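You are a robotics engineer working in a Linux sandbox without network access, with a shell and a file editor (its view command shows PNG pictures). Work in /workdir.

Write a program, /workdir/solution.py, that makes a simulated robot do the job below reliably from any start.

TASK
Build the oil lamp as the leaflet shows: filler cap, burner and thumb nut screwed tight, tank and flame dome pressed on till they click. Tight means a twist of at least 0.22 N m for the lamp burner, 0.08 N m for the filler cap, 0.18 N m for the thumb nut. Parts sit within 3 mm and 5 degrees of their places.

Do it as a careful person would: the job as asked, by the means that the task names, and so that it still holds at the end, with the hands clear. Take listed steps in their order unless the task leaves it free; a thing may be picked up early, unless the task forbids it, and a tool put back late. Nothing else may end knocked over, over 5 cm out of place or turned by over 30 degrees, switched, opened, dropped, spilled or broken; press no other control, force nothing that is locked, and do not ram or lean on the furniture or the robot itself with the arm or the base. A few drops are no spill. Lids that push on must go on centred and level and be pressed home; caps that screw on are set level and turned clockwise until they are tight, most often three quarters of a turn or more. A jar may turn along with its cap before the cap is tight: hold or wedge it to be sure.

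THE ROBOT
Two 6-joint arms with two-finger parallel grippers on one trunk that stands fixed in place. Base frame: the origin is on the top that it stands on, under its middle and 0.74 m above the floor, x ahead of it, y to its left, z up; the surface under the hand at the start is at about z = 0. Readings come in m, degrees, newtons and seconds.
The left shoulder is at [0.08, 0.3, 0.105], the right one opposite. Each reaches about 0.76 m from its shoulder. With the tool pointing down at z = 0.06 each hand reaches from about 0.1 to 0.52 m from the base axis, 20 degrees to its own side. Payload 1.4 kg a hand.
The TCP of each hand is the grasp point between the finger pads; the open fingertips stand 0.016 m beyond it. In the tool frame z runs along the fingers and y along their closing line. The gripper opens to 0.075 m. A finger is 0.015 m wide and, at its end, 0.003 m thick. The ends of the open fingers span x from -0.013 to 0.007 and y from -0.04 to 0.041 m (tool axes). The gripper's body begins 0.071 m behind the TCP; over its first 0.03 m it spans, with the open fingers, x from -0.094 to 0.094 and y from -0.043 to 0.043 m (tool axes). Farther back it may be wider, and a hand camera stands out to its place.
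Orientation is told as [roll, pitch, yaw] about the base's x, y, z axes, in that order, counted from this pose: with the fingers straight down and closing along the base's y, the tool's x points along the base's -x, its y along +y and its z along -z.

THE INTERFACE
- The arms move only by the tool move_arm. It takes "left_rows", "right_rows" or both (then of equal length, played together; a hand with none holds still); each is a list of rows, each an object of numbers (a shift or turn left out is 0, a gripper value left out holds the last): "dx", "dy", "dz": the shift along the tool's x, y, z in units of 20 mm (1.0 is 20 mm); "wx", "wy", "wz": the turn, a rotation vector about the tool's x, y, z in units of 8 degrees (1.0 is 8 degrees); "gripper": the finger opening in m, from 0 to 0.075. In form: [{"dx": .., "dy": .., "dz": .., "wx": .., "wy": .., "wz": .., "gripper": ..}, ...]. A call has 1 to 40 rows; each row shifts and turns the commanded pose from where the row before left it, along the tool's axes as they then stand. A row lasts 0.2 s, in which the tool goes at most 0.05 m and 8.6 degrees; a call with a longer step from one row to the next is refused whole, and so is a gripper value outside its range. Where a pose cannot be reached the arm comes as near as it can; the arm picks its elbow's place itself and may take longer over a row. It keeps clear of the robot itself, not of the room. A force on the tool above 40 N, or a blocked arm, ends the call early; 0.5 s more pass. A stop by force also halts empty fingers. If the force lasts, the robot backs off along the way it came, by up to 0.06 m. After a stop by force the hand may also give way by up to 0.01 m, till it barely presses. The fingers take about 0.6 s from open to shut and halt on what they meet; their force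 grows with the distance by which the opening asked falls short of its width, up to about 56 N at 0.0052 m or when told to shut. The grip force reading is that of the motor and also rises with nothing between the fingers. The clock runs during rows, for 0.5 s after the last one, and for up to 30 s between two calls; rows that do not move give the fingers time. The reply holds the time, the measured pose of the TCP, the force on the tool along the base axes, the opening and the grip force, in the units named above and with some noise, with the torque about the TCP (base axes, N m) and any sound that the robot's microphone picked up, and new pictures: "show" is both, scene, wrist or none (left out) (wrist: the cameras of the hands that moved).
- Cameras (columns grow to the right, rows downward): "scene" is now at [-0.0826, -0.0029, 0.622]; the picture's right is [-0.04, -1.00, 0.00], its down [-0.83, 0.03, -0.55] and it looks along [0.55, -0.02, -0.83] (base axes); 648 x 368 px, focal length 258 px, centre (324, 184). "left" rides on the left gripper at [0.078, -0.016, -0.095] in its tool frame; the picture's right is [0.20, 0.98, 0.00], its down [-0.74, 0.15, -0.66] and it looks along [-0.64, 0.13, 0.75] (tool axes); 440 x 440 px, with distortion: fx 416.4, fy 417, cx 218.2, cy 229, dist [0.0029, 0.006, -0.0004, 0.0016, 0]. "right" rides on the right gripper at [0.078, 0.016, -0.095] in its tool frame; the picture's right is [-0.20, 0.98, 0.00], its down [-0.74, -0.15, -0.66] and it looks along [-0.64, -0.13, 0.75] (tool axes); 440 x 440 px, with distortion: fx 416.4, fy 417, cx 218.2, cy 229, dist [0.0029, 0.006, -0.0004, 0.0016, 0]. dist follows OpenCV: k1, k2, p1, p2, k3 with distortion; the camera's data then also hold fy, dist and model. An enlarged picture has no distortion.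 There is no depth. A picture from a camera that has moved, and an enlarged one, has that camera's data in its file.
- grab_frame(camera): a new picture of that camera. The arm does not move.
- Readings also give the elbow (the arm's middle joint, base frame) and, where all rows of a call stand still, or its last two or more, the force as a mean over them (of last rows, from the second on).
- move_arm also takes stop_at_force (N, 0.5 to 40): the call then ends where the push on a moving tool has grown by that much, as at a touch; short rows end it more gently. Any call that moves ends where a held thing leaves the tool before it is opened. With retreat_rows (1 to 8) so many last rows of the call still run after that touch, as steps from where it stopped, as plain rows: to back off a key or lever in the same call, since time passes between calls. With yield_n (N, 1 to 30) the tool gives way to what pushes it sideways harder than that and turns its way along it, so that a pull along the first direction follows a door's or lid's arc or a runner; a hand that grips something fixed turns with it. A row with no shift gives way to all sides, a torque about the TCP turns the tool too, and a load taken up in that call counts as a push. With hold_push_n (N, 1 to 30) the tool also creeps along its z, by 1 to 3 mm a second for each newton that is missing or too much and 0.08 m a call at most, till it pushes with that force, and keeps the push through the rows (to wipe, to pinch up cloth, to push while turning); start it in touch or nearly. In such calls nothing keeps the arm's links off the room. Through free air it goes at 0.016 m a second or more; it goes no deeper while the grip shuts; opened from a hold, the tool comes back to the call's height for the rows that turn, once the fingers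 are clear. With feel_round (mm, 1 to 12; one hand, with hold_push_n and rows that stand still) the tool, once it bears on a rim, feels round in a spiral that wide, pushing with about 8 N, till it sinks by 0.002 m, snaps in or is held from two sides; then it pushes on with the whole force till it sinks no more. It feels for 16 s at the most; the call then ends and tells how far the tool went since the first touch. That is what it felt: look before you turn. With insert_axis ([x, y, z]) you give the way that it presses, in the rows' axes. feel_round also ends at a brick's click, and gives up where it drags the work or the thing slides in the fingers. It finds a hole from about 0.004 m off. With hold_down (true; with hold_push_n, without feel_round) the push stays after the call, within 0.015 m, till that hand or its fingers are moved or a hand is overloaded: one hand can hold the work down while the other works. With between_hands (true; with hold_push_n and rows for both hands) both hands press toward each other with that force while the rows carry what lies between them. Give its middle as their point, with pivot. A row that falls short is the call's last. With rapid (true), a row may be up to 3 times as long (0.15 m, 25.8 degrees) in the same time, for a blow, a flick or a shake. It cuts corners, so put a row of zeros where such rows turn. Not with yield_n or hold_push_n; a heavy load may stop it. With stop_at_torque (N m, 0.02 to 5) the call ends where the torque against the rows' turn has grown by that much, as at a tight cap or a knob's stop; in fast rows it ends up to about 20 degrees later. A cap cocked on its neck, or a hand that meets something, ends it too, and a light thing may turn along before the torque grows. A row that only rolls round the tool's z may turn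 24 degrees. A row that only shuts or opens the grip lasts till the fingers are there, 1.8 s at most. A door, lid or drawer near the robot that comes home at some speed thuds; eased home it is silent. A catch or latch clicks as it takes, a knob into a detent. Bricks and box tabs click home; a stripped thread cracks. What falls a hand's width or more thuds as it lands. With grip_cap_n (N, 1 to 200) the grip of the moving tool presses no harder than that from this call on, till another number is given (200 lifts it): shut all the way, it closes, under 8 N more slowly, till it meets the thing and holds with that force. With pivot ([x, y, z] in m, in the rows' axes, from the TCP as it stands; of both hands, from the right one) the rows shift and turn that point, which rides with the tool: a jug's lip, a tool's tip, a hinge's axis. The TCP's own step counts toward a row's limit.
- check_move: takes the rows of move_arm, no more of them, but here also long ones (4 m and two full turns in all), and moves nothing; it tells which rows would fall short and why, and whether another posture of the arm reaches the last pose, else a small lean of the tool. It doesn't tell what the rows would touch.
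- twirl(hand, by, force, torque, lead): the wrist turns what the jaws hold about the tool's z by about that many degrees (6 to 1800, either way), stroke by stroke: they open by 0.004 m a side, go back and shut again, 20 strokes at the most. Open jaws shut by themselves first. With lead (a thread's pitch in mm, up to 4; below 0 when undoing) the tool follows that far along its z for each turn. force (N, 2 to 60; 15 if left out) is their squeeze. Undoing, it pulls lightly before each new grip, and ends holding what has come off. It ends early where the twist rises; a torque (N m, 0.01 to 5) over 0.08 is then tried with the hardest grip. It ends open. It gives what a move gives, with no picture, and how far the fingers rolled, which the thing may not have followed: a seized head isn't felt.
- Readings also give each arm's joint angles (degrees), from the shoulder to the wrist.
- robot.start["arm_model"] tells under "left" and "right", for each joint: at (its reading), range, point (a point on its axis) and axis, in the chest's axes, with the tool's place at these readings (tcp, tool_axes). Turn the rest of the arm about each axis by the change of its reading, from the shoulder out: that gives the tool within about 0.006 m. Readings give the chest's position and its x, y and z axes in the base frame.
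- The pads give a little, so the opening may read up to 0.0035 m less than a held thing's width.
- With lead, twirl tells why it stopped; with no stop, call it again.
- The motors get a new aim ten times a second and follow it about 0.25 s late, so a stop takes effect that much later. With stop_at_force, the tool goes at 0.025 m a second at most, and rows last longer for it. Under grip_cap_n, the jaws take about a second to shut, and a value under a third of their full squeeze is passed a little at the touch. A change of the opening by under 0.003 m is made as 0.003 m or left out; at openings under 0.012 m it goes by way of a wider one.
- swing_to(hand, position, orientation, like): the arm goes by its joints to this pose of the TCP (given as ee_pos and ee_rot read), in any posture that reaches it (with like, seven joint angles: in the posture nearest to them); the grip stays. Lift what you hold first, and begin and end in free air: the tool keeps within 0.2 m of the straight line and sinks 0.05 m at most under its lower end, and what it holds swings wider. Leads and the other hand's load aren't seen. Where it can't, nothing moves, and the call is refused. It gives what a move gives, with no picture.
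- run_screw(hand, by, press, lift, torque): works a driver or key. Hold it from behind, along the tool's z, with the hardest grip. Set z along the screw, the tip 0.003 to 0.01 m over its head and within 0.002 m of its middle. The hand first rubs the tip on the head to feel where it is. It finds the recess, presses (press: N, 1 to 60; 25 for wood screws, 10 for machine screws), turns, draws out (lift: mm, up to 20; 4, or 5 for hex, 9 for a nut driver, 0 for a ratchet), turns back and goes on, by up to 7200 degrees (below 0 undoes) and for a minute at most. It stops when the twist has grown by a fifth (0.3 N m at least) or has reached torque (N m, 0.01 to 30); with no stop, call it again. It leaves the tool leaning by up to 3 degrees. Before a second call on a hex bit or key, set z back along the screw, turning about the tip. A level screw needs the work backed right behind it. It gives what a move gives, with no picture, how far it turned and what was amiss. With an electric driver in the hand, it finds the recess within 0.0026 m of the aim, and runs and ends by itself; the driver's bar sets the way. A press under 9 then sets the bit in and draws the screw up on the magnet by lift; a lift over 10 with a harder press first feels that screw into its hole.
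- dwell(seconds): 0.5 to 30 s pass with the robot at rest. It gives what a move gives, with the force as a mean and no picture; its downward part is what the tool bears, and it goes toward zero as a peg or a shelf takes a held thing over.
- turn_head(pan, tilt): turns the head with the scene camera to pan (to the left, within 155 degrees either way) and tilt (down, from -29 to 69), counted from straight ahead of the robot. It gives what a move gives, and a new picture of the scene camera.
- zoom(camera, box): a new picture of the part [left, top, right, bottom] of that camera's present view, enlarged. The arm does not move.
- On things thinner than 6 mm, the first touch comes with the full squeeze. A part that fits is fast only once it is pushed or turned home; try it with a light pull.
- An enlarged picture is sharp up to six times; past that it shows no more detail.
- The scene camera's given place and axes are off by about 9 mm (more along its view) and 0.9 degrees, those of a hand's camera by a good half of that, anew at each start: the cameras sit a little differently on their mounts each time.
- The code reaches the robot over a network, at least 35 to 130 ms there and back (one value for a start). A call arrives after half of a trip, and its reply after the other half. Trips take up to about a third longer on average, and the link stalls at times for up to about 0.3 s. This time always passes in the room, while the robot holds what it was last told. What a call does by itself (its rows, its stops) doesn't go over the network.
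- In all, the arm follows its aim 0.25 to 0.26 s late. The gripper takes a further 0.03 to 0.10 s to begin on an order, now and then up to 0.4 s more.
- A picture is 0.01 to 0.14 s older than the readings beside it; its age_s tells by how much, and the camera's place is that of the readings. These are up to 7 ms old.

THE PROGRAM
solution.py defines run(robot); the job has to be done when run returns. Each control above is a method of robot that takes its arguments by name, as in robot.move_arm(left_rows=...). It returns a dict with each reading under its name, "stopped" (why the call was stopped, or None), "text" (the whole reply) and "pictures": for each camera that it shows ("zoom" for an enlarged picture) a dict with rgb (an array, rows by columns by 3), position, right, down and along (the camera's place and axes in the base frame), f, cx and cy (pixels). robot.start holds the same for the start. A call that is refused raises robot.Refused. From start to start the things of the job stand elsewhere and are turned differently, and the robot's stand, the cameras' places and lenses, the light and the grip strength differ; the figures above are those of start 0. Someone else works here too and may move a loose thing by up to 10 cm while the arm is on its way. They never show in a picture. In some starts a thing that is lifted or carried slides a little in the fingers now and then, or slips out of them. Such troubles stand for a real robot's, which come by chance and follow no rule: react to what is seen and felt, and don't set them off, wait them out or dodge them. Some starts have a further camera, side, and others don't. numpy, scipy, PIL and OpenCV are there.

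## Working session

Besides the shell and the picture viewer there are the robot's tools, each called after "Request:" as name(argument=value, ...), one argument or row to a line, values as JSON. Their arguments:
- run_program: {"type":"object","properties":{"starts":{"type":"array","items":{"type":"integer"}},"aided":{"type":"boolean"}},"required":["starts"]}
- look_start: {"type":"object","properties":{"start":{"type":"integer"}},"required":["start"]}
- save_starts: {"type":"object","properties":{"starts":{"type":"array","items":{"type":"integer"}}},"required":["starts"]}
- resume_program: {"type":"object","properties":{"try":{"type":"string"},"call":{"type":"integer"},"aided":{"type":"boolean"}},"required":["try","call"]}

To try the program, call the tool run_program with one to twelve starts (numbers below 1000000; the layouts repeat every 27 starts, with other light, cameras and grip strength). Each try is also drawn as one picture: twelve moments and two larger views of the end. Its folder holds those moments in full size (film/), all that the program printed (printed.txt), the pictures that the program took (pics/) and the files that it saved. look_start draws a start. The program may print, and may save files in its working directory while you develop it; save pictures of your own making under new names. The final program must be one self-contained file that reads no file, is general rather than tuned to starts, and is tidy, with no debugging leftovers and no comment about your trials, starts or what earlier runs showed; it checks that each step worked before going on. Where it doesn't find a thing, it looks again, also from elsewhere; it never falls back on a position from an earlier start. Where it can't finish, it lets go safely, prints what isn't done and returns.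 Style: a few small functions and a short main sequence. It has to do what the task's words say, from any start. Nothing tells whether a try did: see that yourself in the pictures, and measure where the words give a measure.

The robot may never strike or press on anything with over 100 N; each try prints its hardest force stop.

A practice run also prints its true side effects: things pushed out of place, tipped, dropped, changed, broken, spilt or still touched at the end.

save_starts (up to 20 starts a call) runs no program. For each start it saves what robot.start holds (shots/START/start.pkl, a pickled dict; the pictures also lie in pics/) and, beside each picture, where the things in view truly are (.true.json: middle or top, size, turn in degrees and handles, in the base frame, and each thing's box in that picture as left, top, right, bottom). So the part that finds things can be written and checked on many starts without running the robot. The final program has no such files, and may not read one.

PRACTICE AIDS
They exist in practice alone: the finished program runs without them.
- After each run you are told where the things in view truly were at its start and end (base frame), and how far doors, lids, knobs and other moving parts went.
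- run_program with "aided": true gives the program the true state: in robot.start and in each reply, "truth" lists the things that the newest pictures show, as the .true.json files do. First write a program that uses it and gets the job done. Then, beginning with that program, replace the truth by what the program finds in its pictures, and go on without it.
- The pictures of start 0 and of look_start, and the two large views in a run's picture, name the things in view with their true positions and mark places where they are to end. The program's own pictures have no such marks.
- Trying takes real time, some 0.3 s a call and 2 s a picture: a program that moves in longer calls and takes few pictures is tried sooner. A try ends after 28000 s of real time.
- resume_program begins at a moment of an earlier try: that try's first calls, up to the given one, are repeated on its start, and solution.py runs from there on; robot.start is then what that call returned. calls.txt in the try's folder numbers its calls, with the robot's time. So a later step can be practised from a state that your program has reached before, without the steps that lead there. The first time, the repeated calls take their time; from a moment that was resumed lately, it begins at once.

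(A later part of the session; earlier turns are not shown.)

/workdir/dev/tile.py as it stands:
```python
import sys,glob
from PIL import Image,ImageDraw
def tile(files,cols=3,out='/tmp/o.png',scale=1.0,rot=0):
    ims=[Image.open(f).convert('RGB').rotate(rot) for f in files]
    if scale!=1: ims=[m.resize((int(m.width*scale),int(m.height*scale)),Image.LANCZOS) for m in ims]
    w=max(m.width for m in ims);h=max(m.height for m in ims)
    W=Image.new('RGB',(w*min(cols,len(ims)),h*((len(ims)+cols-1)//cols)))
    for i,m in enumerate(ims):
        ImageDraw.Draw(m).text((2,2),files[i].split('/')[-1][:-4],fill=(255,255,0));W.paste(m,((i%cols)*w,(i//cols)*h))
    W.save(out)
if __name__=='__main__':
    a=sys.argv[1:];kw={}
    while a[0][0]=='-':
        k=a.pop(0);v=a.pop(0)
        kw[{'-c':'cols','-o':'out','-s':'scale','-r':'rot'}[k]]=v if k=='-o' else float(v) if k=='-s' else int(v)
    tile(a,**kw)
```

```bash
cd /workdir; grep -v "^#" runs/028_start17/trace.txt | cut -c1-330 | tail -40; ls runs/028_start17
```

```text
  #58 bearings right camera True stand 0.78/0.0, burner 0.59/0.1, collar 0.61/0.3, nut 0.74/0.1, reflector 0.64/0.1
  find leaflet False 1.4s
  find chimney False 7.7s
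  #58 review gone [] leaflet ?; chimney ?
  #61 bearings right camera True cap 0.95/0.2, nut 0.74/0.1
  find leaflet False 0.1s
  find chimney False 7.1s
  #61 review gone [] leaflet ?; chimney ?
  #65 bearings right camera False dome 0.62/5.2
  find leaflet False 0.1s
  find chimney False 10.3s
  #65 review gone [] leaflet ?; chimney ?
  #69 bearings right camera True rack 0.44/0.4, washer 0.67/0.2, wick 0.50/0.3, reflector 0.76/0.1
  find leaflet False 1.3s
  find chimney False 10.7s
  #69 review gone [] leaflet ?; chimney ?
  #72 bearings right camera True burner 0.68/0.1, collar 0.55/0.4, nut 0.70/0.2
  find leaflet False 1.8s
  find chimney False 7.8s
  #72 review gone [] leaflet ?; chimney ?
  calib left [0.65, -0.83, 1.14, 0.9, -1.83, 1.03] sd [0.11, 0.17, 0.2, 0.16, 0.1, 0.22] cam [-0.16, 0.01, -0.08] [-3.3, 3.2, 6.8]
  calib right [-1.19, -0.08, 0.8, 3.78, -0.13, 1.37] sd [0.13, 0.12, 0.17, 0.14, 0.1, 0.16] cam [0.39, -0.32, 0.22] [2.1, 3.6, -3.8]
leaflet ?; stand [285,-208,105]; tank [72,-96,33]; rack [203,71,50]; cap [412,-534,8]; washer [255,17,19] L3; burner [482,-232,22]; wick [206,68,61]; collar [655,-401,10]; dome [218,-417,19]; nut [425,-278,7]; chimney ?; reflector [383,-17,16] L51
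  #75 bearings right camera True stand 0.69/0.1, burner 0.51/0.0, collar 0.56/0.3, nut 0.64/0.2, reflector 0.56/0.1
!! CRASH
/e_shop.py", line 244, in review
    self.find(picture, thing, lost[thing][:3, 3] if thing in lost and around is not None else around)
    t=time.time();r=_find(s,pic,th,*a,**k);FINDS.append(th.name)
  File "/workdir/src/e_shop.py", line 168, in find
    found = self.world.search(picture, thing, poses, spots, step, doubt_lying, 16 if thing.colour == "mirror" else 8)
  File "/workdir/src/c_vision.py", line 389, in search
    for _, T in self.guesses(picture, thing, rests, spots, step):
  File "/workdir/src/c_vision.py", line 377, in guesses
    points, normals = edge_points(picture, mesh, T, 120)
  File "/workdir/src/c_vision.py", line 415, in edge_points
    edges, fractions = mesh.outline(inverse(T)[:3, 3], count)
  File "/workdir/src/a_geometry.py", line 255, in outline
    along = (np.arange(count) + 0.5) * ends[-1] / count
IndexError: index -1 is out of bounds for axis 0 with size 0

calls.txt
film
film.png
pics
printed.txt
review026.pkl
review029.pkl
review031.pkl
review034.pkl
review037.pkl
review040.pkl
review043.pkl
review045.pkl
review049.pkl
review052.pkl
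review055.pkl
review058.pkl
review061.pkl
review065.pkl
review069.pkl
review072.pkl
solution.py
trace.txt
v002.jpg
v004.jpg
v007.jpg
v009.jpg
v023_survey.jpg
v026.jpg
v026_review.jpg
v029.jpg
v029_review.jpg
v031.jpg
v031_review.jpg
v034.jpg
v034_review.jpg
v037.jpg
v037_review.jpg
v040.jpg
v040_review.jpg
v043.jpg
v043_review.jpg
v045.jpg
v045_review.jpg
v049.jpg
v049_review.jpg
v052.jpg
v052_review.jpg
v055.jpg
v055_review.jpg
v058.jpg
v058_review.jpg
v061.jpg
v061_review.jpg
v065.jpg
v065_review.jpg
v069.jpg
v069_review.jpg
v072.jpg
v072_review.jpg
v075.jpg
```

View /workdir/runs/028_start17/v023_survey.jpg

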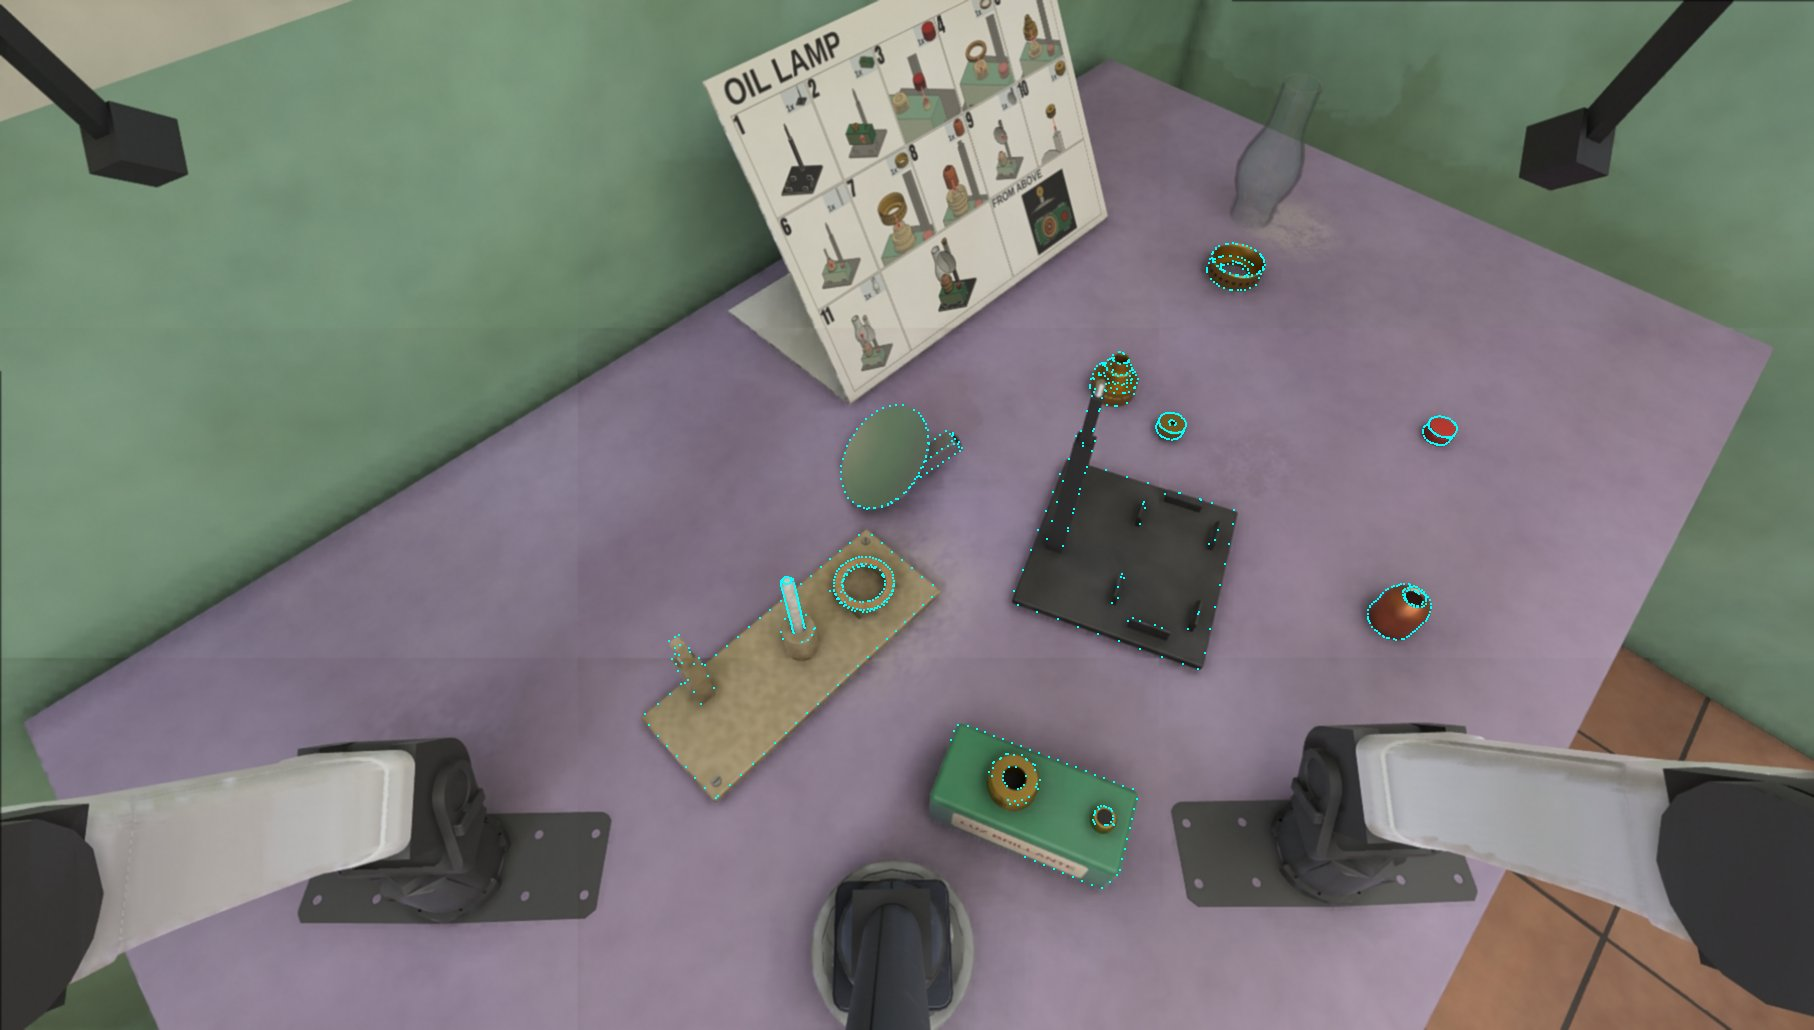

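```bash
cd /workdir; grep -v "^#" runs/028_start17/trace.txt | cut -c1-330 | head -12; ls shots
```

```text
  #2 look L: fingers 0.74/7.7 
  #4 look L: fingers 0.73/0.4 
  #7 look R: fingers 0.89/3.5 
  #9 look R: fingers 0.80/1.8 
  #23 bearings scene False 
  find leaflet False 11.8s
  find stand True 9.6s
  find chimney False 46.1s
  survey leaflet ?; stand [297,-193,106]; tank [80,-88,33]; rack [205,86,49]; cap [441,-517,7]; washer [260,34,17]; burner [497,-208,22]; wick [208,82,60]; collar [679,-371,10]; dome [239,-405,20]; nut [442,-256,7]; chimney ?; reflector [385,4,19] L51
  #26 bearings left camera True stand 0.66/0.5, tank 0.78/0.1, washer 0.76/0.1, wick 0.54/0.4, reflector 0.71/0.4
  find leaflet False 1.3s
  find chimney False 9.5s
0
1
10
11
12
13
2
3
4
6
7
8
9
```

```bash
cd /workdir; awk '/== built nut/{p=1} p' runs/028_start19/trace.txt | cut -c1-210 | sed 's/fingers [0-9.\/]*, //' | head -60
```

```text
== built nut True t1680 real 1911 cpu 310
#888 t1686  R n20  p [ 366.3 -285.3  199.8] F [0.5 0.2 0.3] M [-0.02, 0.06, 0.06] g37.5/0 
#889 t1688  R n8  p [ 352.7 -334.   163.7] F [-0.   0.4 -0.1] M [-0.02, 0.01, 0.02] g37.5/0 
  #890 bearings right camera False chimney 0.44/1.9
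> mount chimney (real 1917s)
> take chimney right w40 f2 t45 a0 (real 1918s)
#891 t1691  R n1 {'grip_cap_n': 200} p [ 352.4 -333.2  163.9] F [0.4 0.1 0.2] M [0.0, -0.04, 0.0] g61.5/0 
#892 t1694  R n12  p [ 388.1 -378.6  178.5] F [ 1.2 -0.5  0.5] M [0.0, 0.04, 0.0] g61.5/0 
  #893 look R: chimney 0.51/2.7 
#894 t1696  R n6  p [ 406.9 -368.7  155.2] F [ 0.1 -0.3  0.8] M [0.01, 0.01, 0.0] g61.5/0 
  #895 look R: chimney 0.48/1.8 
#896 t1697  R n3  p [ 413.  -365.5  148.1] F [-0.  -0.8  0.8] M [0.01, 0.01, 0.0] g61.5/0 
#897 t1699  R n4 {'stop_at_force': 15} p [ 423.6 -359.5  135.5] F [-0.6 -0.5  1. ] M [0.01, 0.05, 0.01] g61.5/0 
#898 t1700  R n3  p [ 424.9 -359.6  133.7] F [-0.3 -0.4  0.6] M [0.05, 0.04, -0.01] g61.5/0 
#899 t1701  R n3  p [ 425.4 -358.9  132.5] F [-1.7 -0.1 -0.6] M [0.02, 0.03, -0.01] g61.5/0 
#900 t1702  R n3  p [ 426.1 -358.7  135.4] F [ 1.  -0.9  0.5] M [0.02, -0.01, 0.05] g61.5/0 
#901 t1703  R n3  p [ 426.2 -359.2  135.2] F [ 0.5 -0.3 -0.2] M [0.02, -0.01, 0.02] g61.5/0 
#902 t1705  R n3  p [ 426.  -359.   134.1] F [ 1.5 -0.8  1. ] M [0.0, 0.03, 0.05] g61.5/0 
#903 t1706  R n1 {'grip_cap_n': 30} p [ 426.4 -359.7  135. ] F [ 0.7 -0.4  0.6] M [-0.02, 0.0, 0.02] g41.4/28 
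#904 t1708  R n4  p [ 423.5 -359.1  151.9] F [ 0.1  0.  -2.3] M [0.01, -0.02, 0.09] g41.4/28 
  #905 look R: chimney 0.61/1.2 
#906 t1716  R n36  p [242.5  -7.8 398.3] F [ 0.6  0.2 -0.4] M [-0.02, -0.01, 0.0] g41.4/28 
#907 t1718  R n8  p [226.9  39.7 292.4] F [-0.  -0.6 -0.8] M [0.05, -0.01, 0.0] g41.4/28 
  #908 look R: chimney 0.59/0.5, rack 0.58/5.1 
#909 t1724  L n18  p [285.5 192.2 240.9] F [0.8 0.1 1.2] M [0.02, -0.01, 0.03] g27.0/0 
#910 t1726  L n8  p [202.9 162.7 143.1] F [ 0.4 -0.3  0.2] M [0.02, 0.02, 0.01] g27.0/0 
  #911 look R: chimney 0.61/0.1, rack 0.58/0.2 MISS tank collar
  #912 look L: tank 0.81/2.7, collar 0.56/1.3, chimney 0.38/2.1, stand 0.71/0.3, cap 0.78/0.0, washer 0.63/0.4, burner 0.64/0.2, dome 0.69/0.4 
  < measure rel [ 2.3  0.7 62.9] lean 3.4 yaw 150 
#913 t1729  R n4 {'stop_at_force': 12} p [224.7  33.2 279.5] F [1.3 1.3 0.3] M [-0.03, 0.06, 0.01] g41.4/28 
  #914 look R: chimney 0.67/5.7, rack 0.55/2.4 MISS tank collar
  #915 look L: tank 0.80/0.1, collar 0.56/0.2, chimney 0.43/0.7, stand 0.72/0.0, cap 0.80/0.0, washer 0.67/0.1, burner 0.64/0.1, dome 0.70/0.1 
  < measure rel [-1.9  0.9 50.2] lean 1.2 yaw 150 
#916 t1732  R n3  p [221.8  29.5 281.2] F [0.9 1.4 0.5] M [-0.07, 0.0, 0.01] g41.4/28 
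  #917 look R: chimney 0.64/0.3, rack 0.53/0.9 MISS tank collar
  #918 look L: tank 0.75/0.1, collar 0.57/0.0, chimney 0.53/9.6, stand 0.73/0.0, cap 0.77/0.0, washer 0.69/0.1, burner 0.64/0.1, dome 0.70/0.0 
  < measure rel [ 3.8  1.7 42.7] lean 2.0 yaw 150 
#919 t1734  R n3  p [221.1  28.7 289.8] F [0.8 1.1 0.6] M [-0.03, 0.03, -0.01] g41.4/28 
  #920 look R: chimney 0.53/7.6, rack 0.61/1.1 MISS tank collar
  #921 look L: tank 0.84/0.5, collar 0.56/0.2, chimney 0.45/16.4, stand 0.74/0.3, cap 0.78/0.1, washer 0.71/0.3, burner 0.64/0.2, dome 0.73/0.1 
  < measure rel [ 4.7  3.1 42.8] lean 2.3 yaw 150 
#922 t1737  R n3  p [220.2  28.4 296.4] F [-0.3  1.2 -0.5] M [-0.03, 0.01, -0.02] g41.4/28 
#923 t1738  R n3  p [222.1  30.2 298.7] F [-0.4 -0.9 -2.2] M [-0.02, -0.01, 0.0] g41.4/28 
#924 t1739  R n3  p [221.4  28.8 298.9] F [0.5 1.6 0.7] M [-0.06, 0.01, -0.01] g41.4/28 
  #925 look R: chimney 0.38/12.9, rack 0.59/0.8 MISS tank collar
  #926 look L: tank 0.78/0.2, collar 0.58/0.1, stand 0.71/0.1, cap 0.77/0.1, washer 0.69/0.1, burner 0.64/0.1, dome 0.73/0.1 MISS chimney
  < measure rel [-18.4  -0.6  64.2] lean 7.7 yaw 151 
#927 t1748  L n33  p [ 72.7 118.6 180.7] F [ 0.7 -0.6 -0.8] M [-0.02, 0.04, -0.04] g27.0/0 
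#928 t1751  L n8  p [ 54.  107.9 176.3] F [ 0.7 -0.1  0.9] M [-0.01, 0.04, -0.02] g27.0/0 
  #929 look R: chimney 0.61/10.0, rack 0.59/0.1 MISS tank collar
  #930 look L: tank 0.82/1.9, collar 0.50/0.4, chimney 0.40/20.7, cap 0.68/0.3, washer 0.64/0.1, burner 0.66/0.1, dome 0.75/0.3 
  < measure rel [-49.6 -18.4  67.7] lean 19.0 yaw 149 
#931 t1754  R n7 {'stop_at_force': 12} p [222.9  34.3 273.8] F [-0.2 -1.7  2.1] M [0.08, 0.05, 0.04] g41.4/29 
  #932 look R: chimney 0.49/25.2, rack 0.47/0.8, reflector 0.41/0.6 MISS tank collar
  #933 look L: tank 0.79/0.1, collar 0.52/0.2, chimney 0.44/4.6, cap 0.63/0.1, washer 0.63/0.1, burner 0.67/0.1, dome 0.74/0.1 
  < measure rel [23.   5.8 44.7] lean 9.2 yaw 148 
#934 t1757  R n4  p [236.1  44.7 266.6] F [ 0.5 -0.4 11. ] M [-0.1, -0.05, -0.03] g41.4/28 
#935 t1758  R n3  p [235.4  46.6 264.3] F [ 2.4 -0.1 14.6] M [-0.15, -0.23, 0.07] g41.4/29 
#936 t1759  R n3  p [231.4  49.9 262.5] F [ 4.2 -0.1 15.6] M [-0.05, -0.36, 0.09] g41.7/29 
#937 t1760  R n3  p [232.5  46.6 258.8] F [ 3.4  1.7 16.8] M [0.07, -0.41, -0.01] g41.7/29 
```

```bash
cd /workdir/runs/028_start19; python3 /workdir/dev/tile.py -c 4 -s 0.8 -o /tmp/w/a.png v893.jpg v895.jpg v905.jpg v908.jpg v912.jpg v914.jpg v915.jpg v918.jpg; python3 -c "
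from PIL import Image;print(Image.open('/tmp/w/a.png').size,Image.open('v912.jpg').size)"
```

```text
(1408, 704) (440, 440)
```

View /tmp/w/a.png

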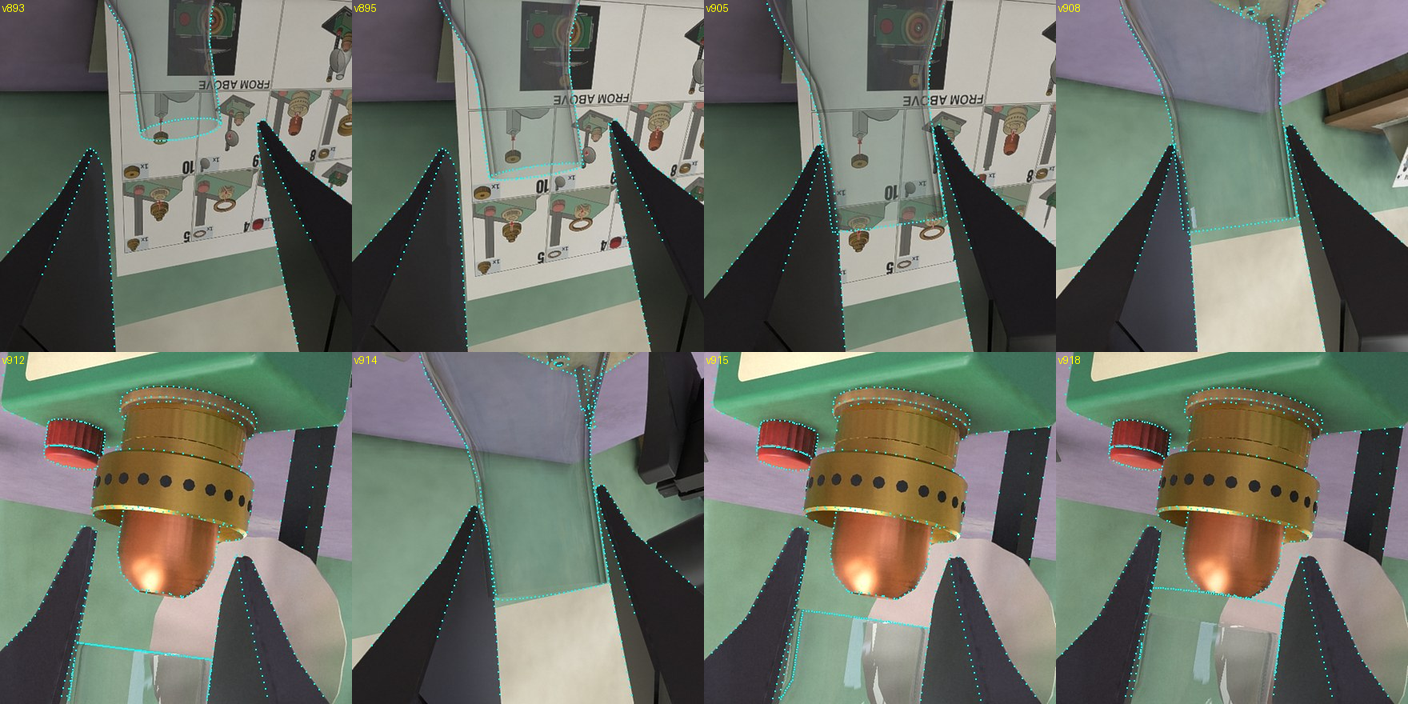

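```bash
cd /workdir; awk '/== built nut/{p=1} p' runs/028_start14/trace.txt | grep -v "^#[0-9]* t[0-9]*  [LR] n[0-9]*  p.*g[0-9./]* *$" | cut -c1-190 | sed 's/fingers [0-9.\/]*, //; s/, \(cap\|washer\|burner\|rack\|stand\|dome\|wick\) [0-9.\/]*//g' | head -75
```

```text
== built nut True t1894 real 2060 cpu 330
  #1027 bearings right camera False chimney 0.45/3.1
> mount chimney (real 2068s)
> take chimney right w40 f2 t40 a0 (real 2070s)
#1028 t1906  R n1 {'grip_cap_n': 200} p [ 325.1 -336.2  166.4] F [ 0.1  0.5 -0. ] M [0.03, -0.07, 0.0] g61.4/0 
  #1030 look R: chimney 0.49/1.1 
  #1032 look R: chimney 0.41/1.9 
#1034 t1916  R n4 {'stop_at_force': 15} p [ 380.9 -392.8  147. ] F [-0.3 -0.4  1. ] M [0.02, 0.03, 0.06] g61.4/0 
#1038 t1921  R n1 {'grip_cap_n': 30} p [ 383.7 -393.1  145.5] F [-0.3 -0.3  0. ] M [0.0, -0.05, 0.0] g40.3/29 
  #1040 look R: chimney 0.53/2.5 
  #1044 look R: chimney 0.54/0.5, nut 0.68/1.5 
  #1047 look R: chimney 0.58/0.4, nut 0.68/0.1, reflector 0.42/0.8 MISS tank collar
  #1048 look L: tank 0.65/4.2, collar 0.51/1.5, chimney 0.46/20.1 
  < measure rel [ 2.7  3.4 43.4] lean 2.2 yaw 126 
#1049 t1946  R n3 {'stop_at_force': 12} p [228.7  32.7 307.1] F [-0.3 -0.5 -2.5] M [0.04, -0.02, 0.02] g40.3/29 
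  #1050 look R: chimney 0.35/24.8, nut 0.71/1.1 MISS tank collar
  #1051 look L: tank 0.89/0.3, collar 0.63/0.1, chimney 0.41/2.2 
  < measure rel [-29.6  17.5  70.1] lean 12.8 yaw 122 
  #1055 look R: chimney 0.49/0.3, nut 0.64/0.9 MISS tank collar
  #1056 look L: tank 0.88/0.2, collar 0.62/0.1, chimney 0.43/8.7, reflector 0.43/0.6 
  < measure rel [ 0.1  0.8 42.8] lean 0.4 yaw 122 
  #1057 look R: chimney 0.49/9.9, nut 0.64/0.1 MISS tank collar
  #1058 look L: tank 0.86/0.2, collar 0.62/0.1, chimney 0.53/9.8, reflector 0.50/0.3 
  < measure rel [ 1.3 -1.  43. ] lean 1.7 yaw 119 
  #1061 look R: chimney 0.50/9.7, nut 0.66/0.1 MISS tank collar
  #1062 look L: tank 0.67/6.2, collar 0.38/4.1, chimney 0.54/1.2, reflector 0.39/1.8 
  < measure rel [ 15.6 -10.2  52.8] lean 8.7 yaw 116 
#1063 t1967  R n6 {'stop_at_force': 12} p [234.2  37.9 280.9] F [-0.5 -1.1 -2.1] M [0.04, -0.07, -0.03] g40.3/28 stopped in row 5: 
!! chimney: the right arm was stopped: stopped in row 5 (right hand): the force on the tool changed by as much as was asked; the commanded pose now lies on the row's line, as far along as th
> recover (real 2146s)
#1065 t1969  L n1 {'grip_cap_n': 200} p [101.9 106.3 129. ] F [ 0.3 -0.2  0.1] M [0.01, -0.01, 0.01] g42.9/0 
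#1066 t1971  L n6 {'stop_at_force': 15} p [ 88.2 139.6 150.8] F [ 5.2 -2.8 -0.4] M [0.38, -0.3, -0.36] g42.9/0 
#1068 t1976  R n8 {'stop_at_force': 15} p [233.4  34.3 336. ] F [-0.4 -2.  -3.8] M [0.01, -0.02, 0.03] g40.3/29 
#1073 t1996 turn_head R n0 {'pan': 0, 'tilt': 55} p [ 337.  -284.2  529.5] F [0.5 0.1 0. ] M [0.04, 0.09, 0.03] g40.3/29 
  #1082 bearings scene True stand 0.64/0.1, tank 0.69/0.0, collar 0.62/0.0, nut 0.74/0.1, reflector 0.39/0.1
  survey leaflet [639,-199,133]; stand [272,-3,107]; rack [433,282,49]; chimney [394,-301,486] L48
  #1083 look R: chimney 0.43/10.8 
> mount chimney (real 2196s)
  #1086 look R: chimney 0.37/1.6 
  #1089 look R: chimney 0.43/0.3 MISS tank collar
  #1090 look L: tank 0.87/3.8, collar 0.58/0.6, chimney 0.32/22.6, reflector 0.54/0.4 
  < measure rel [15.8 -9.6 44.2] lean 5.7 yaw 110 
#1091 t2020  R n4 {'stop_at_force': 12} p [224.9  31.1 302.4] F [0.6 1.1 0.3] M [-0.05, 0.05, -0.02] g40.3/28 
  #1092 look R: chimney 0.44/19.5, nut 0.63/2.1, reflector 0.55/0.2 MISS tank collar
  #1093 look L: tank 0.90/0.6, collar 0.62/0.2, chimney 0.34/12.9, reflector 0.50/0.3 
  < measure rel [ 8.2 -3.5 63. ] lean 5.1 yaw 113 
  #1095 look R: chimney 0.43/10.7, nut 0.61/1.0, reflector 0.44/0.3 MISS tank collar
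  #1096 look L: tank 0.84/0.3, collar 0.62/0.1, chimney 0.36/8.9, reflector 0.55/0.1 
  < measure rel [-2.2 -1.5 52.4] lean 0.5 yaw 116 
  #1098 look R: chimney 0.39/0.7, nut 0.66/0.2, reflector 0.46/0.1 MISS tank collar
  #1099 look L: tank 0.88/0.3, collar 0.62/0.2, chimney 0.46/1.4, reflector 0.53/0.2 
  < measure rel [ 0.9  1.9 53.5] lean 0.6 yaw 115 
  #1101 look R: chimney 0.49/8.3, nut 0.59/0.4, reflector 0.43/0.1 MISS tank collar
  #1102 look L: tank 0.87/0.1, collar 0.63/0.1, chimney 0.51/8.4, reflector 0.55/0.1 
  < measure rel [ 0.8  0.8 51.6] lean 0.3 yaw 116 
  #1105 look R: chimney 0.51/6.8, nut 0.61/0.1, reflector 0.43/0.0 MISS tank collar
  #1106 look L: tank 0.60/3.6, collar 0.62/3.6, chimney 0.63/3.0, reflector 0.40/1.1 
  < measure rel [-6.4  4.2 53.5] lean 5.4 yaw 114 
#1107 t2042  R n6 {'stop_at_force': 12} p [232.7  33.7 273.8] F [-0.6 -2.8  7.6] M [-0.34, -0.1, 0.01] g40.3/29 
  #1108 look R: chimney 0.49/5.9 MISS tank collar
  #1109 look L: tank 0.84/0.4, collar 0.64/0.2, chimney 0.46/2.9, nut 0.75/0.3, reflector 0.39/0.0 
  < measure rel [-8.4  1.6 37.9] lean 1.9 yaw 111 
  #1115 look R: chimney 0.48/2.8 MISS tank collar
  #1116 look L: tank 0.85/0.0, collar 0.64/0.1, chimney 0.43/10.4, reflector 0.41/0.1 
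  < measure rel [-6.5 -5.3 37. ] lean 1.4 yaw 112 
#1120 t2055  R n3  p [225.1  34.4 269.4] F [ 2.6 -2.7 30.2] M [-0.39, -0.01, -0.05] g41.4/33 | stopped in row 3: the arm was blocked
!! chimney: the right arm was stopped: stopped in row 3 (right hand): the arm was blocked; the commanded pose is now the measured one
> recover (real 2284s)
#1122 t2057  L n1 {'grip_cap_n': 200} p [101.6 106.8 125.1] F [-0.2  0.3  0.3] M [-0.04, -0.04, -0.02] g58.1/0 
#1123 t2060  L n6 {'stop_at_force': 15} p [ 88.  140.2 146.5] F [ 5.2 -2.8 -0.6] M [0.42, -0.29, -0.39] g58.1/0 
#1125 t2064  R n8 {'stop_at_force': 15} p [225.3  38.3 314.6] F [ 0.3 -1.9 -2.6] M [0.01, 0.0, -0.06] g40.7/30 
#1130 t2084 turn_head R n0 {'pan': 0, 'tilt': 55} p [ 333.1 -287.2  531.7] F [-0.1  0.6 -3.1] M [0.03, 0.03, 0.0] g40.3/28 
  #1139 bearings scene True stand 0.66/0.1, tank 0.69/0.1, collar 0.60/0.1, nut 0.74/0.1, chimney 0.60/1.6, reflector 0.39/0.1
  survey leaflet [639,-199,133]; stand [271,-5,107]; rack [433,282,49]; chimney [377,-298,467] L13
  #1140 look R: chimney 0.45/13.2 
```

```bash
cd /workdir/runs/028_start14; python3 /workdir/dev/tile.py -c 4 -s 0.8 -o /tmp/w/a.png v1040.jpg v1047.jpg v1048.jpg v1050.jpg v1051.jpg v1056.jpg v1062.jpg v1106.jpg
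```

```text
(no output)
```

View /tmp/w/a.png

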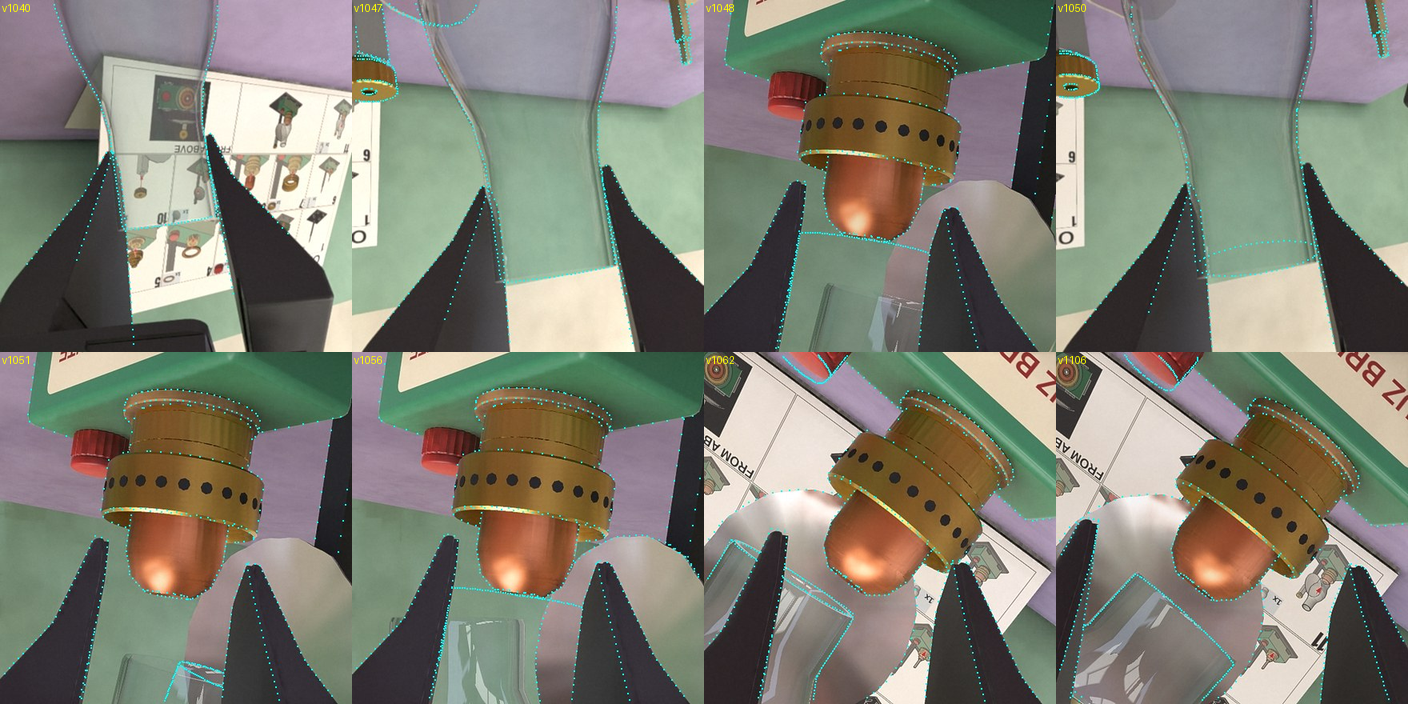

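```bash
cd /workdir; awk '/== built reflector/{p=1} p' runs/028_start15/trace.txt | cut -c1-190 | sed 's/fingers [0-9.\/]*, //; s/, \(cap\|washer\|burner\|rack\|dome\|wick\|collar\|chimney\) [0-9.\/]*//g' | awk '/look/{q=1} q' | sed -n '12,75p'
```

```text
  #667 look L: nut 0.64/0.1, reflector 0.50/2.7 
#668 t1266  R n21  p [ 329.9 -134.1  256. ] F [-0.1  0.1  0.2] M [-0.04, 0.02, -0.04] g47.7/0 
  #669 look L: stand 0.51/1.0, nut 0.65/0.1, reflector 0.65/0.5 MISS tank
  #670 look R: stand 0.44/3.2, nut 0.63/2.8, reflector 0.48/6.4 MISS tank
  < measure rel [ 0.5 -2.8 34.3] lean 1.2 yaw 130 
#671 t1268  L n3 {'stop_at_force': 12} p [343.3  41.9 242.2] F [-0.7  0.8 -1. ] M [0.01, 0.05, -0.01] g24.8/27 
  #672 look L: stand 0.52/1.9, nut 0.72/0.3, reflector 0.61/0.1 MISS tank
  #673 look R: stand 0.50/0.3, nut 0.65/0.3, reflector 0.47/0.3 MISS tank
  < measure rel [ 1.6 -0.7 28.2] lean 1.0 yaw 130 
#674 t1271  L n3  p [346.6  43.5 240.3] F [ 1.5 -1.4  1.5] M [0.03, 0.02, 0.03] g24.8/26 
#675 t1272  L n3  p [345.5  42.3 240.5] F [ 0.1  0.3 -1.5] M [0.0, -0.03, 0.02] g24.8/26 
#676 t1273  L n3  p [344.6  41.9 240.7] F [ 1.6 -1.4  1.4] M [0.01, 0.0, 0.03] g24.8/27 
  #677 look L: stand 0.52/0.6, nut 0.69/0.1, reflector 0.55/0.1 MISS tank
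  #678 look R: stand 0.47/0.3, nut 0.63/0.6, reflector 0.48/0.3 MISS tank
  < measure rel [ 0.4  1.1 26.3] lean 0.5 yaw 130 
  #679 look L: stand 0.57/0.0, nut 0.68/0.2, reflector 0.58/0.1 MISS tank
  #680 look R: stand 0.48/3.3, nut 0.62/0.1, reflector 0.48/1.1 MISS tank
  < measure rel [-0.5  0.6 26.5] lean 0.7 yaw 130 
#681 t1276  L n4 {'stop_at_force': 12} p [343.3  42.1 229. ] F [ 2.  -1.2  1.4] M [0.05, 0.04, 0.01] g24.8/26 
  #682 look L: stand 0.55/3.3, nut 0.71/0.0 MISS tank
  #683 look R: stand 0.47/3.2, nut 0.65/0.6, reflector 0.49/0.4 MISS tank
  < measure rel [ 1.  -0.6 14.1] lean 0.2 yaw 129 
#684 t1279  L n3  p [344.8  43.4 229.3] F [ 1.  -1.1  0.3] M [0.03, 0.02, -0.01] g24.8/26 
#685 t1280  L n3  p [343.5  41.7 229.9] F [ 0.1 -0.1 -1.4] M [0.01, 0.01, -0.01] g24.8/26 
#686 t1281  L n3  p [344.6  42.9 230.2] F [ 0.3 -0.1 -1.1] M [0.03, 0.04, -0.04] g24.8/26 
  #687 look L: stand 0.49/1.5, nut 0.71/0.4, reflector 0.50/0.2 MISS tank
  #688 look R: stand 0.47/0.4, nut 0.67/0.2, reflector 0.49/0.2 MISS tank
  < measure rel [ 1.1  0.1 15.7] lean 0.3 yaw 130 
#689 t1283  L n3  p [346.3  43.7 231.5] F [-1.1  0.9 -2.1] M [0.05, -0.01, 0.02] g24.8/26 
#690 t1285  L n3  p [345.3  44.2 228.9] F [ 1.5 -1.5  1.2] M [0.03, 0.01, -0.03] g24.8/26 
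#691 t1286  L n3  p [344.8  43.8 229.2] F [ 1.2 -1.1  0.6] M [0.08, 0.01, 0.01] g24.8/26 
  #692 look L: stand 0.55/0.5, nut 0.70/0.1, reflector 0.48/0.2 MISS tank
  #693 look R: stand 0.54/6.0, nut 0.65/0.4 MISS tank
  < measure rel [ 9.1  4.  14.5] lean 0.3 yaw 126 
#694 t1288  L n3  p [345.4  53.4 229.4] F [ 1.4 -1.7  1.3] M [0.01, 0.06, 0.05] g24.8/26 
#695 t1289  L n3  p [344.4  53.6 230.3] F [ 1.9 -1.5  1.2] M [0.02, 0.0, 0.05] g24.8/26 
#696 t1291  L n7 {'stop_at_force': 8} p [343.7  54.5 220.6] F [-1.8  1.4 -1.2] M [0.02, -0.04, -0.01] g24.6/28 stopped in row 6: 
#697 t1292  L n1  p [343.6  54.5 220.7] F [-0.8  0.4 -1.4] M [-0.02, 0.01, 0.03] g24.6/28 
  < push 17.8 8 rel [-0.6 -1.2  6.4] lean 1.2 yaw 125 
#698 t1296  R n21  p [ 338.1 -293.5  517.5] F [ 0.1  0.5 -0.5] M [0.01, 0.04, 0.03] g47.7/0 
#699 t1299  L n9 {'stop_at_torque': 0.29} p [349.1  54.3 222.7] F [-1.2  0.5 -0.2] M [0.02, -0.05, 0.06] g24.6/28 
#700 t1300  L n1  p [349.6  54.6 222.7] F [-2.1  0.6  1. ] M [-0.04, -0.02, 0.01] g24.6/28 
  < stroke (6.0, 0.29) (False, 41) level 6.25 off 1.5 6.4 1.2 
#701 t1301  L n1 {'grip_cap_n': 200} p [348.4  55.1 221.8] F [-1.6  0.7 -0.4] M [-0.01, -0.05, 0.01] g37.6/0 heard: thud
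#702 t1305  L n18  p [342.   52.5 220.9] F [-1.   1.9 -1.6] M [-0.01, -0.01, -0.04] g37.6/0 
  #703 look L: reflector 0.53/7.9 MISS tank stand nut
!! nut: the nut is off its thread
> recover (real 1368s)
#704 t1306  L n1  p [342.   52.5 220.9] F [-1.1  2.  -2. ] M [-0.03, 0.04, -0.05] g37.6/0 
#705 t1307  L n1 {'grip_cap_n': 200} p [341.6  52.3 221.1] F [-1.4  2.4 -2.1] M [-0.04, -0.02, -0.03] g52.6/0 
#706 t1309  L n4 {'stop_at_force': 15} p [331.   52.4 234.4] F [-0.3  1.1 -0.9] M [-0.03, 0.04, -0.02] g52.6/0 
#707 t1310  R n1  p [ 337.8 -292.6  518.4] F [ 0.3 -0.9  1.6] M [-0.01, 0.01, -0.01] g47.7/0 
#708 t1310  R n1 {'grip_cap_n': 200} p [ 337.9 -293.6  521.3] F [-0.1 -0.7 -0.9] M [-0.04, -0.02, 0.0] g62.7/0 
#709 t1314  L n14  p [377.7 243.9 434.9] F [ 0.1 -0.2  2.1] M [0.0, 0.06, 0.05] g52.6/0 
#710 t1316  L n8  p [337.4 301.5 503.9] F [-0.2 -0.5 -0.8] M [-0.02, 0.03, 0.03] g52.6/0 
#711 t1317 turn_head R n0 {'pan': 0, 'tilt': 55} p [ 337.8 -293.6  521.7] F [ 0.2 -1.3 -1.2] M [0.0, 0.02, 0.02] g62.7/0 
  #720 bearings scene True stand 0.71/0.1, tank 0.69/0.0, reflector 0.60/0.1
  survey leaflet [645,-172,129]; stand [289,47,105]; rack [416,243,49]; nut [350,31,212]; chimney [205,-176,81]
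> recheck nut (real 1383s)
#721 t1328  L n19  p [316.9 143.5 307.8] F [0.3 0.2 0.5] M [-0.04, 0.0, -0.02] g52.6/0 
#722 t1331  L n9  p [271.4 108.  266.7] F [ 0.2  0.9 -1.3] M [-0.04, 0.03, 0.05] g52.6/0 
  #723 look L: reflector 0.57/1.3 MISS tank stand nut
#724 t1338  L n28  p [280.6  56.4 304.2] F [-0.9  0.7 -1.5] M [-0.01, -0.06, 0.0] g52.6/0 
  #725 bearings left camera True stand 0.83/0.1, tank 0.75/0.1, reflector 0.53/0.1
```

```bash
cd /workdir/runs/028_start15; python3 /workdir/dev/tile.py -c 4 -s 0.8 -o /tmp/w/a.png v669.jpg v670.jpg v680.jpg v682.jpg v683.jpg v688.jpg v692.jpg v693.jpg
```

```text
(no output)
```

View /tmp/w/a.png

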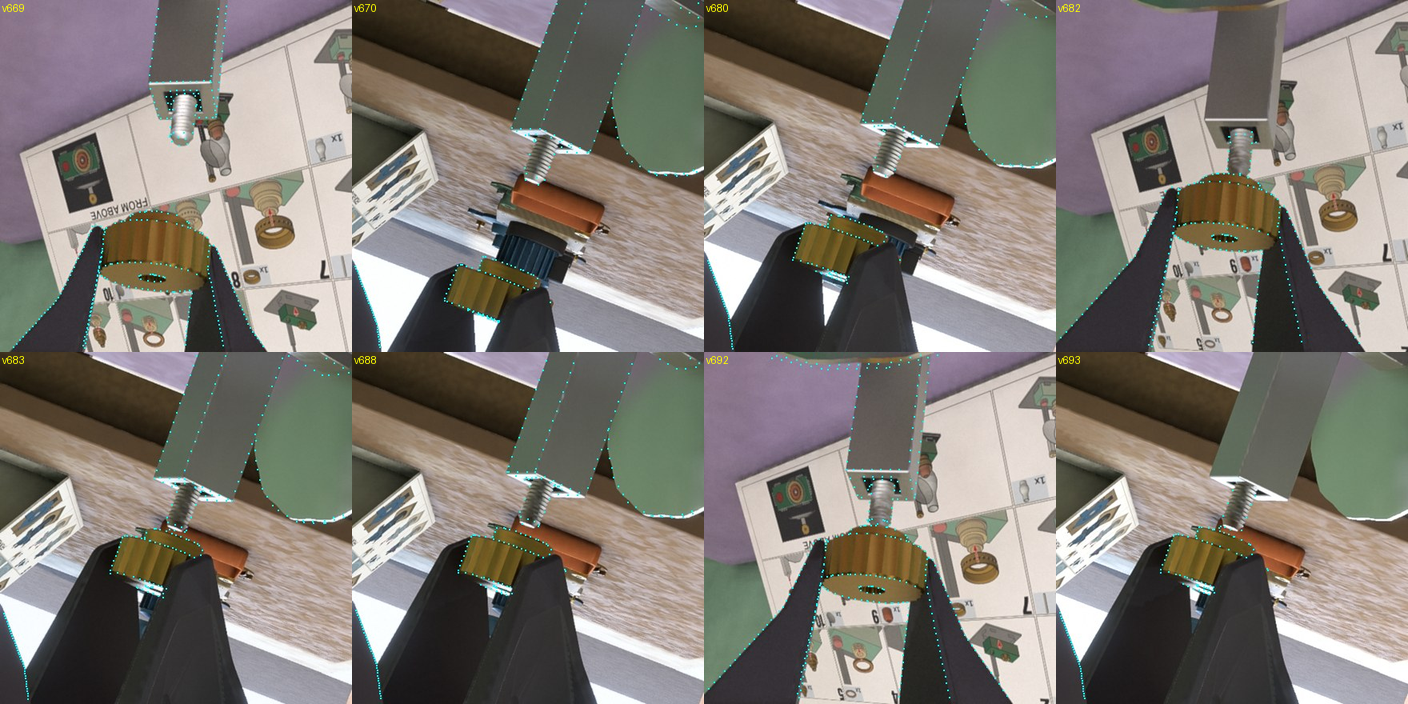

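```bash
cd /workdir; awk '/== built tank/{p=1} /== built cap/{p=0} p' runs/028_start16/trace.txt | grep -v "ask\|bearings\|turn_head\|survey\|find \|review\|grip_cap_n': 200" | cut -c1-230 | sed 's/fingers [0-9.\/]*, //; s/, \(washer\|burner\|rack\|dome\|wick\|collar\|chimney\|stand\|tank\|nut\) [0-9.\/]*//g; s/M \[[^]]*\]//' | awk '!/^#/ || /reach|stopped|cap_n/' | head -70; grep -c "ask . True" runs/028_start16/trace.txt; grep -c "ask . False" runs/028_start16/trace.txt
```

```text
== built tank True t327 real 349 cpu 72
> mount cap (real 356s)
> take cap right w25 f2 t10 a0 (real 368s)
  #183 look R: cap 0.73/3.6 
#184 t360  R n5  p [  67.2 -178.4   76.4] F [1.  0.1 0.5]  g47.2/0 right hand out of reach, approached as far as the arm can: row 1 (row 1: the arm would meet the robot's body; short by 0.01 m and 1.0 degree
!! cap: the right arm was stopped: out of reach
> recover (real 373s)
> mount cap (real 407s)
> make_room cap (real 416s)
> set_aside cap (real 418s)
> take cap right w25 f12 t145 a0 (real 420s)
  #221 look R: cap 0.89/2.0 
#222 t419  R n6  p [  89.9 -163.6   51.6] F [ 0.  -0.5  0. ]  g47.2/0 right hand out of reach, approached as far as the arm can: row 4 (row 4: the arm would meet the robot's body; short by 0.004 m and 1.0 degre
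!! cap: the right arm was stopped: out of reach
> recover (real 427s)
#227 t423  R n7 {'stop_at_force': 15} p [  91.3 -161.9   50.6] F [-0.5 -0.6 -0.9]  g62.0/0 right hand out of reach, approached as far as the arm can: row 1 (row 1: the arm would meet the robot's body; short by
> mount cap (real 454s)
> make_room cap (real 464s)
> set_aside cap (real 467s)
> take cap right w25 f0 t145 a0 (real 471s)
!! cap: no free way for the right arm
> recover (real 473s)
> mount cap (real 499s)
> make_room cap (real 509s)
> set_aside cap (real 512s)
> take cap right w25 f0 t145 a0 (real 516s)
!! cap: no free way for the right arm
> recover (real 519s)
> mount cap (real 543s)
> take cap left w25 f17 t30 a0 (real 565s)
  #432 look L: cap 0.40/2.4 
  #434 look L: fingers 0.63/0.1 MISS cap
!! cap: the cap is not where it was
> recover (real 576s)
> mount cap (real 603s)
> take cap right w25 f11 t10 a0 (real 612s)
  #474 look R: cap 0.65/2.9 
#475 t620  R n5  p [  95.2 -178.3   75.5] F [0.9 0.1 0.2]  g47.2/0 right hand out of reach, approached as far as the arm can: row 1 (row 1: the arm would meet the robot's body; short by 0.01 m and 1.0 degrees)
!! cap: the right arm was stopped: out of reach
> recover (real 619s)
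> mount cap (real 650s)
> make_room cap (real 658s)
> set_aside cap (real 660s)
> take cap right w25 f12 t145 a0 (real 662s)
  #518 look R: cap 0.82/2.5 
#519 t681  R n6  p [  92.3 -165.4   52.6] F [-0.6 -0.6  1. ]  g47.2/0 right hand out of reach, approached as far as the arm can: row 4 (row 4: the arm would meet the robot's body; short by 0.004 m and 0.0 deg
!! cap: the right arm was stopped: out of reach
> recover (real 668s)
#524 t686  R n7 {'stop_at_force': 15} p [  93.3 -163.7   51. ] F [ 0.8  0.7 -0.2]  g62.0/0 right hand out of reach, approached as far as the arm can: row 1 (row 1: the arm would meet the robot's body; short b
> mount cap (real 696s)
> make_room cap (real 704s)
> set_aside cap (real 706s)
> take cap right w25 f12 t145 a0 (real 709s)
  #565 look R: cap 0.87/1.6 
#566 t738  R n6  p [  91.6 -164.5   50.6] F [-0.1 -0.5  0.9]  g47.2/0 right hand out of reach, approached as far as the arm can: row 4 (row 4: the arm would meet the robot's body; short by 0.004 m and 1.0 degre
!! cap: the right arm was stopped: out of reach
> recover (real 715s)
#571 t742  R n7 {'stop_at_force': 15} p [  94.2 -161.6   50.4] F [-0.4  0.4 -0.5]  g62.0/0 right hand out of reach, approached as far as the arm can: row 1 (row 1: the arm would meet the robot's body; short by 
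> mount cap (real 744s)
> take cap right w25 f23 t10 a0 (real 759s)
  #623 look R: cap 0.73/3.9 
#624 t795  R n5  p [  67.4 -168.9   76.4] F [-0.1  0.6  0.6]  g47.2/0 right hand out of reach, approached as far as the arm can: row 1 (row 1: the arm would meet the robot's body; short by 0.01 m and 1.0 degre
!! cap: the right arm was stopped: out of reach
> recover (real 765s)
> mount cap (real 794s)
> make_room cap (real 804s)
> set_aside cap (real 807s)
> take cap right w25 f13 t145 a0 (real 811s)
  #682 look R: cap 0.81/1.6 
#683 t855  R n6  p [  99.8 -171.2   63.4] F [-0.7 -0.7  2. ]  g47.2/0 right hand out of reach, approached as far as the arm can: row 2 (row 2: the arm would meet the robot's body; short by 0.005 m and 0.0 degr
152
163
```

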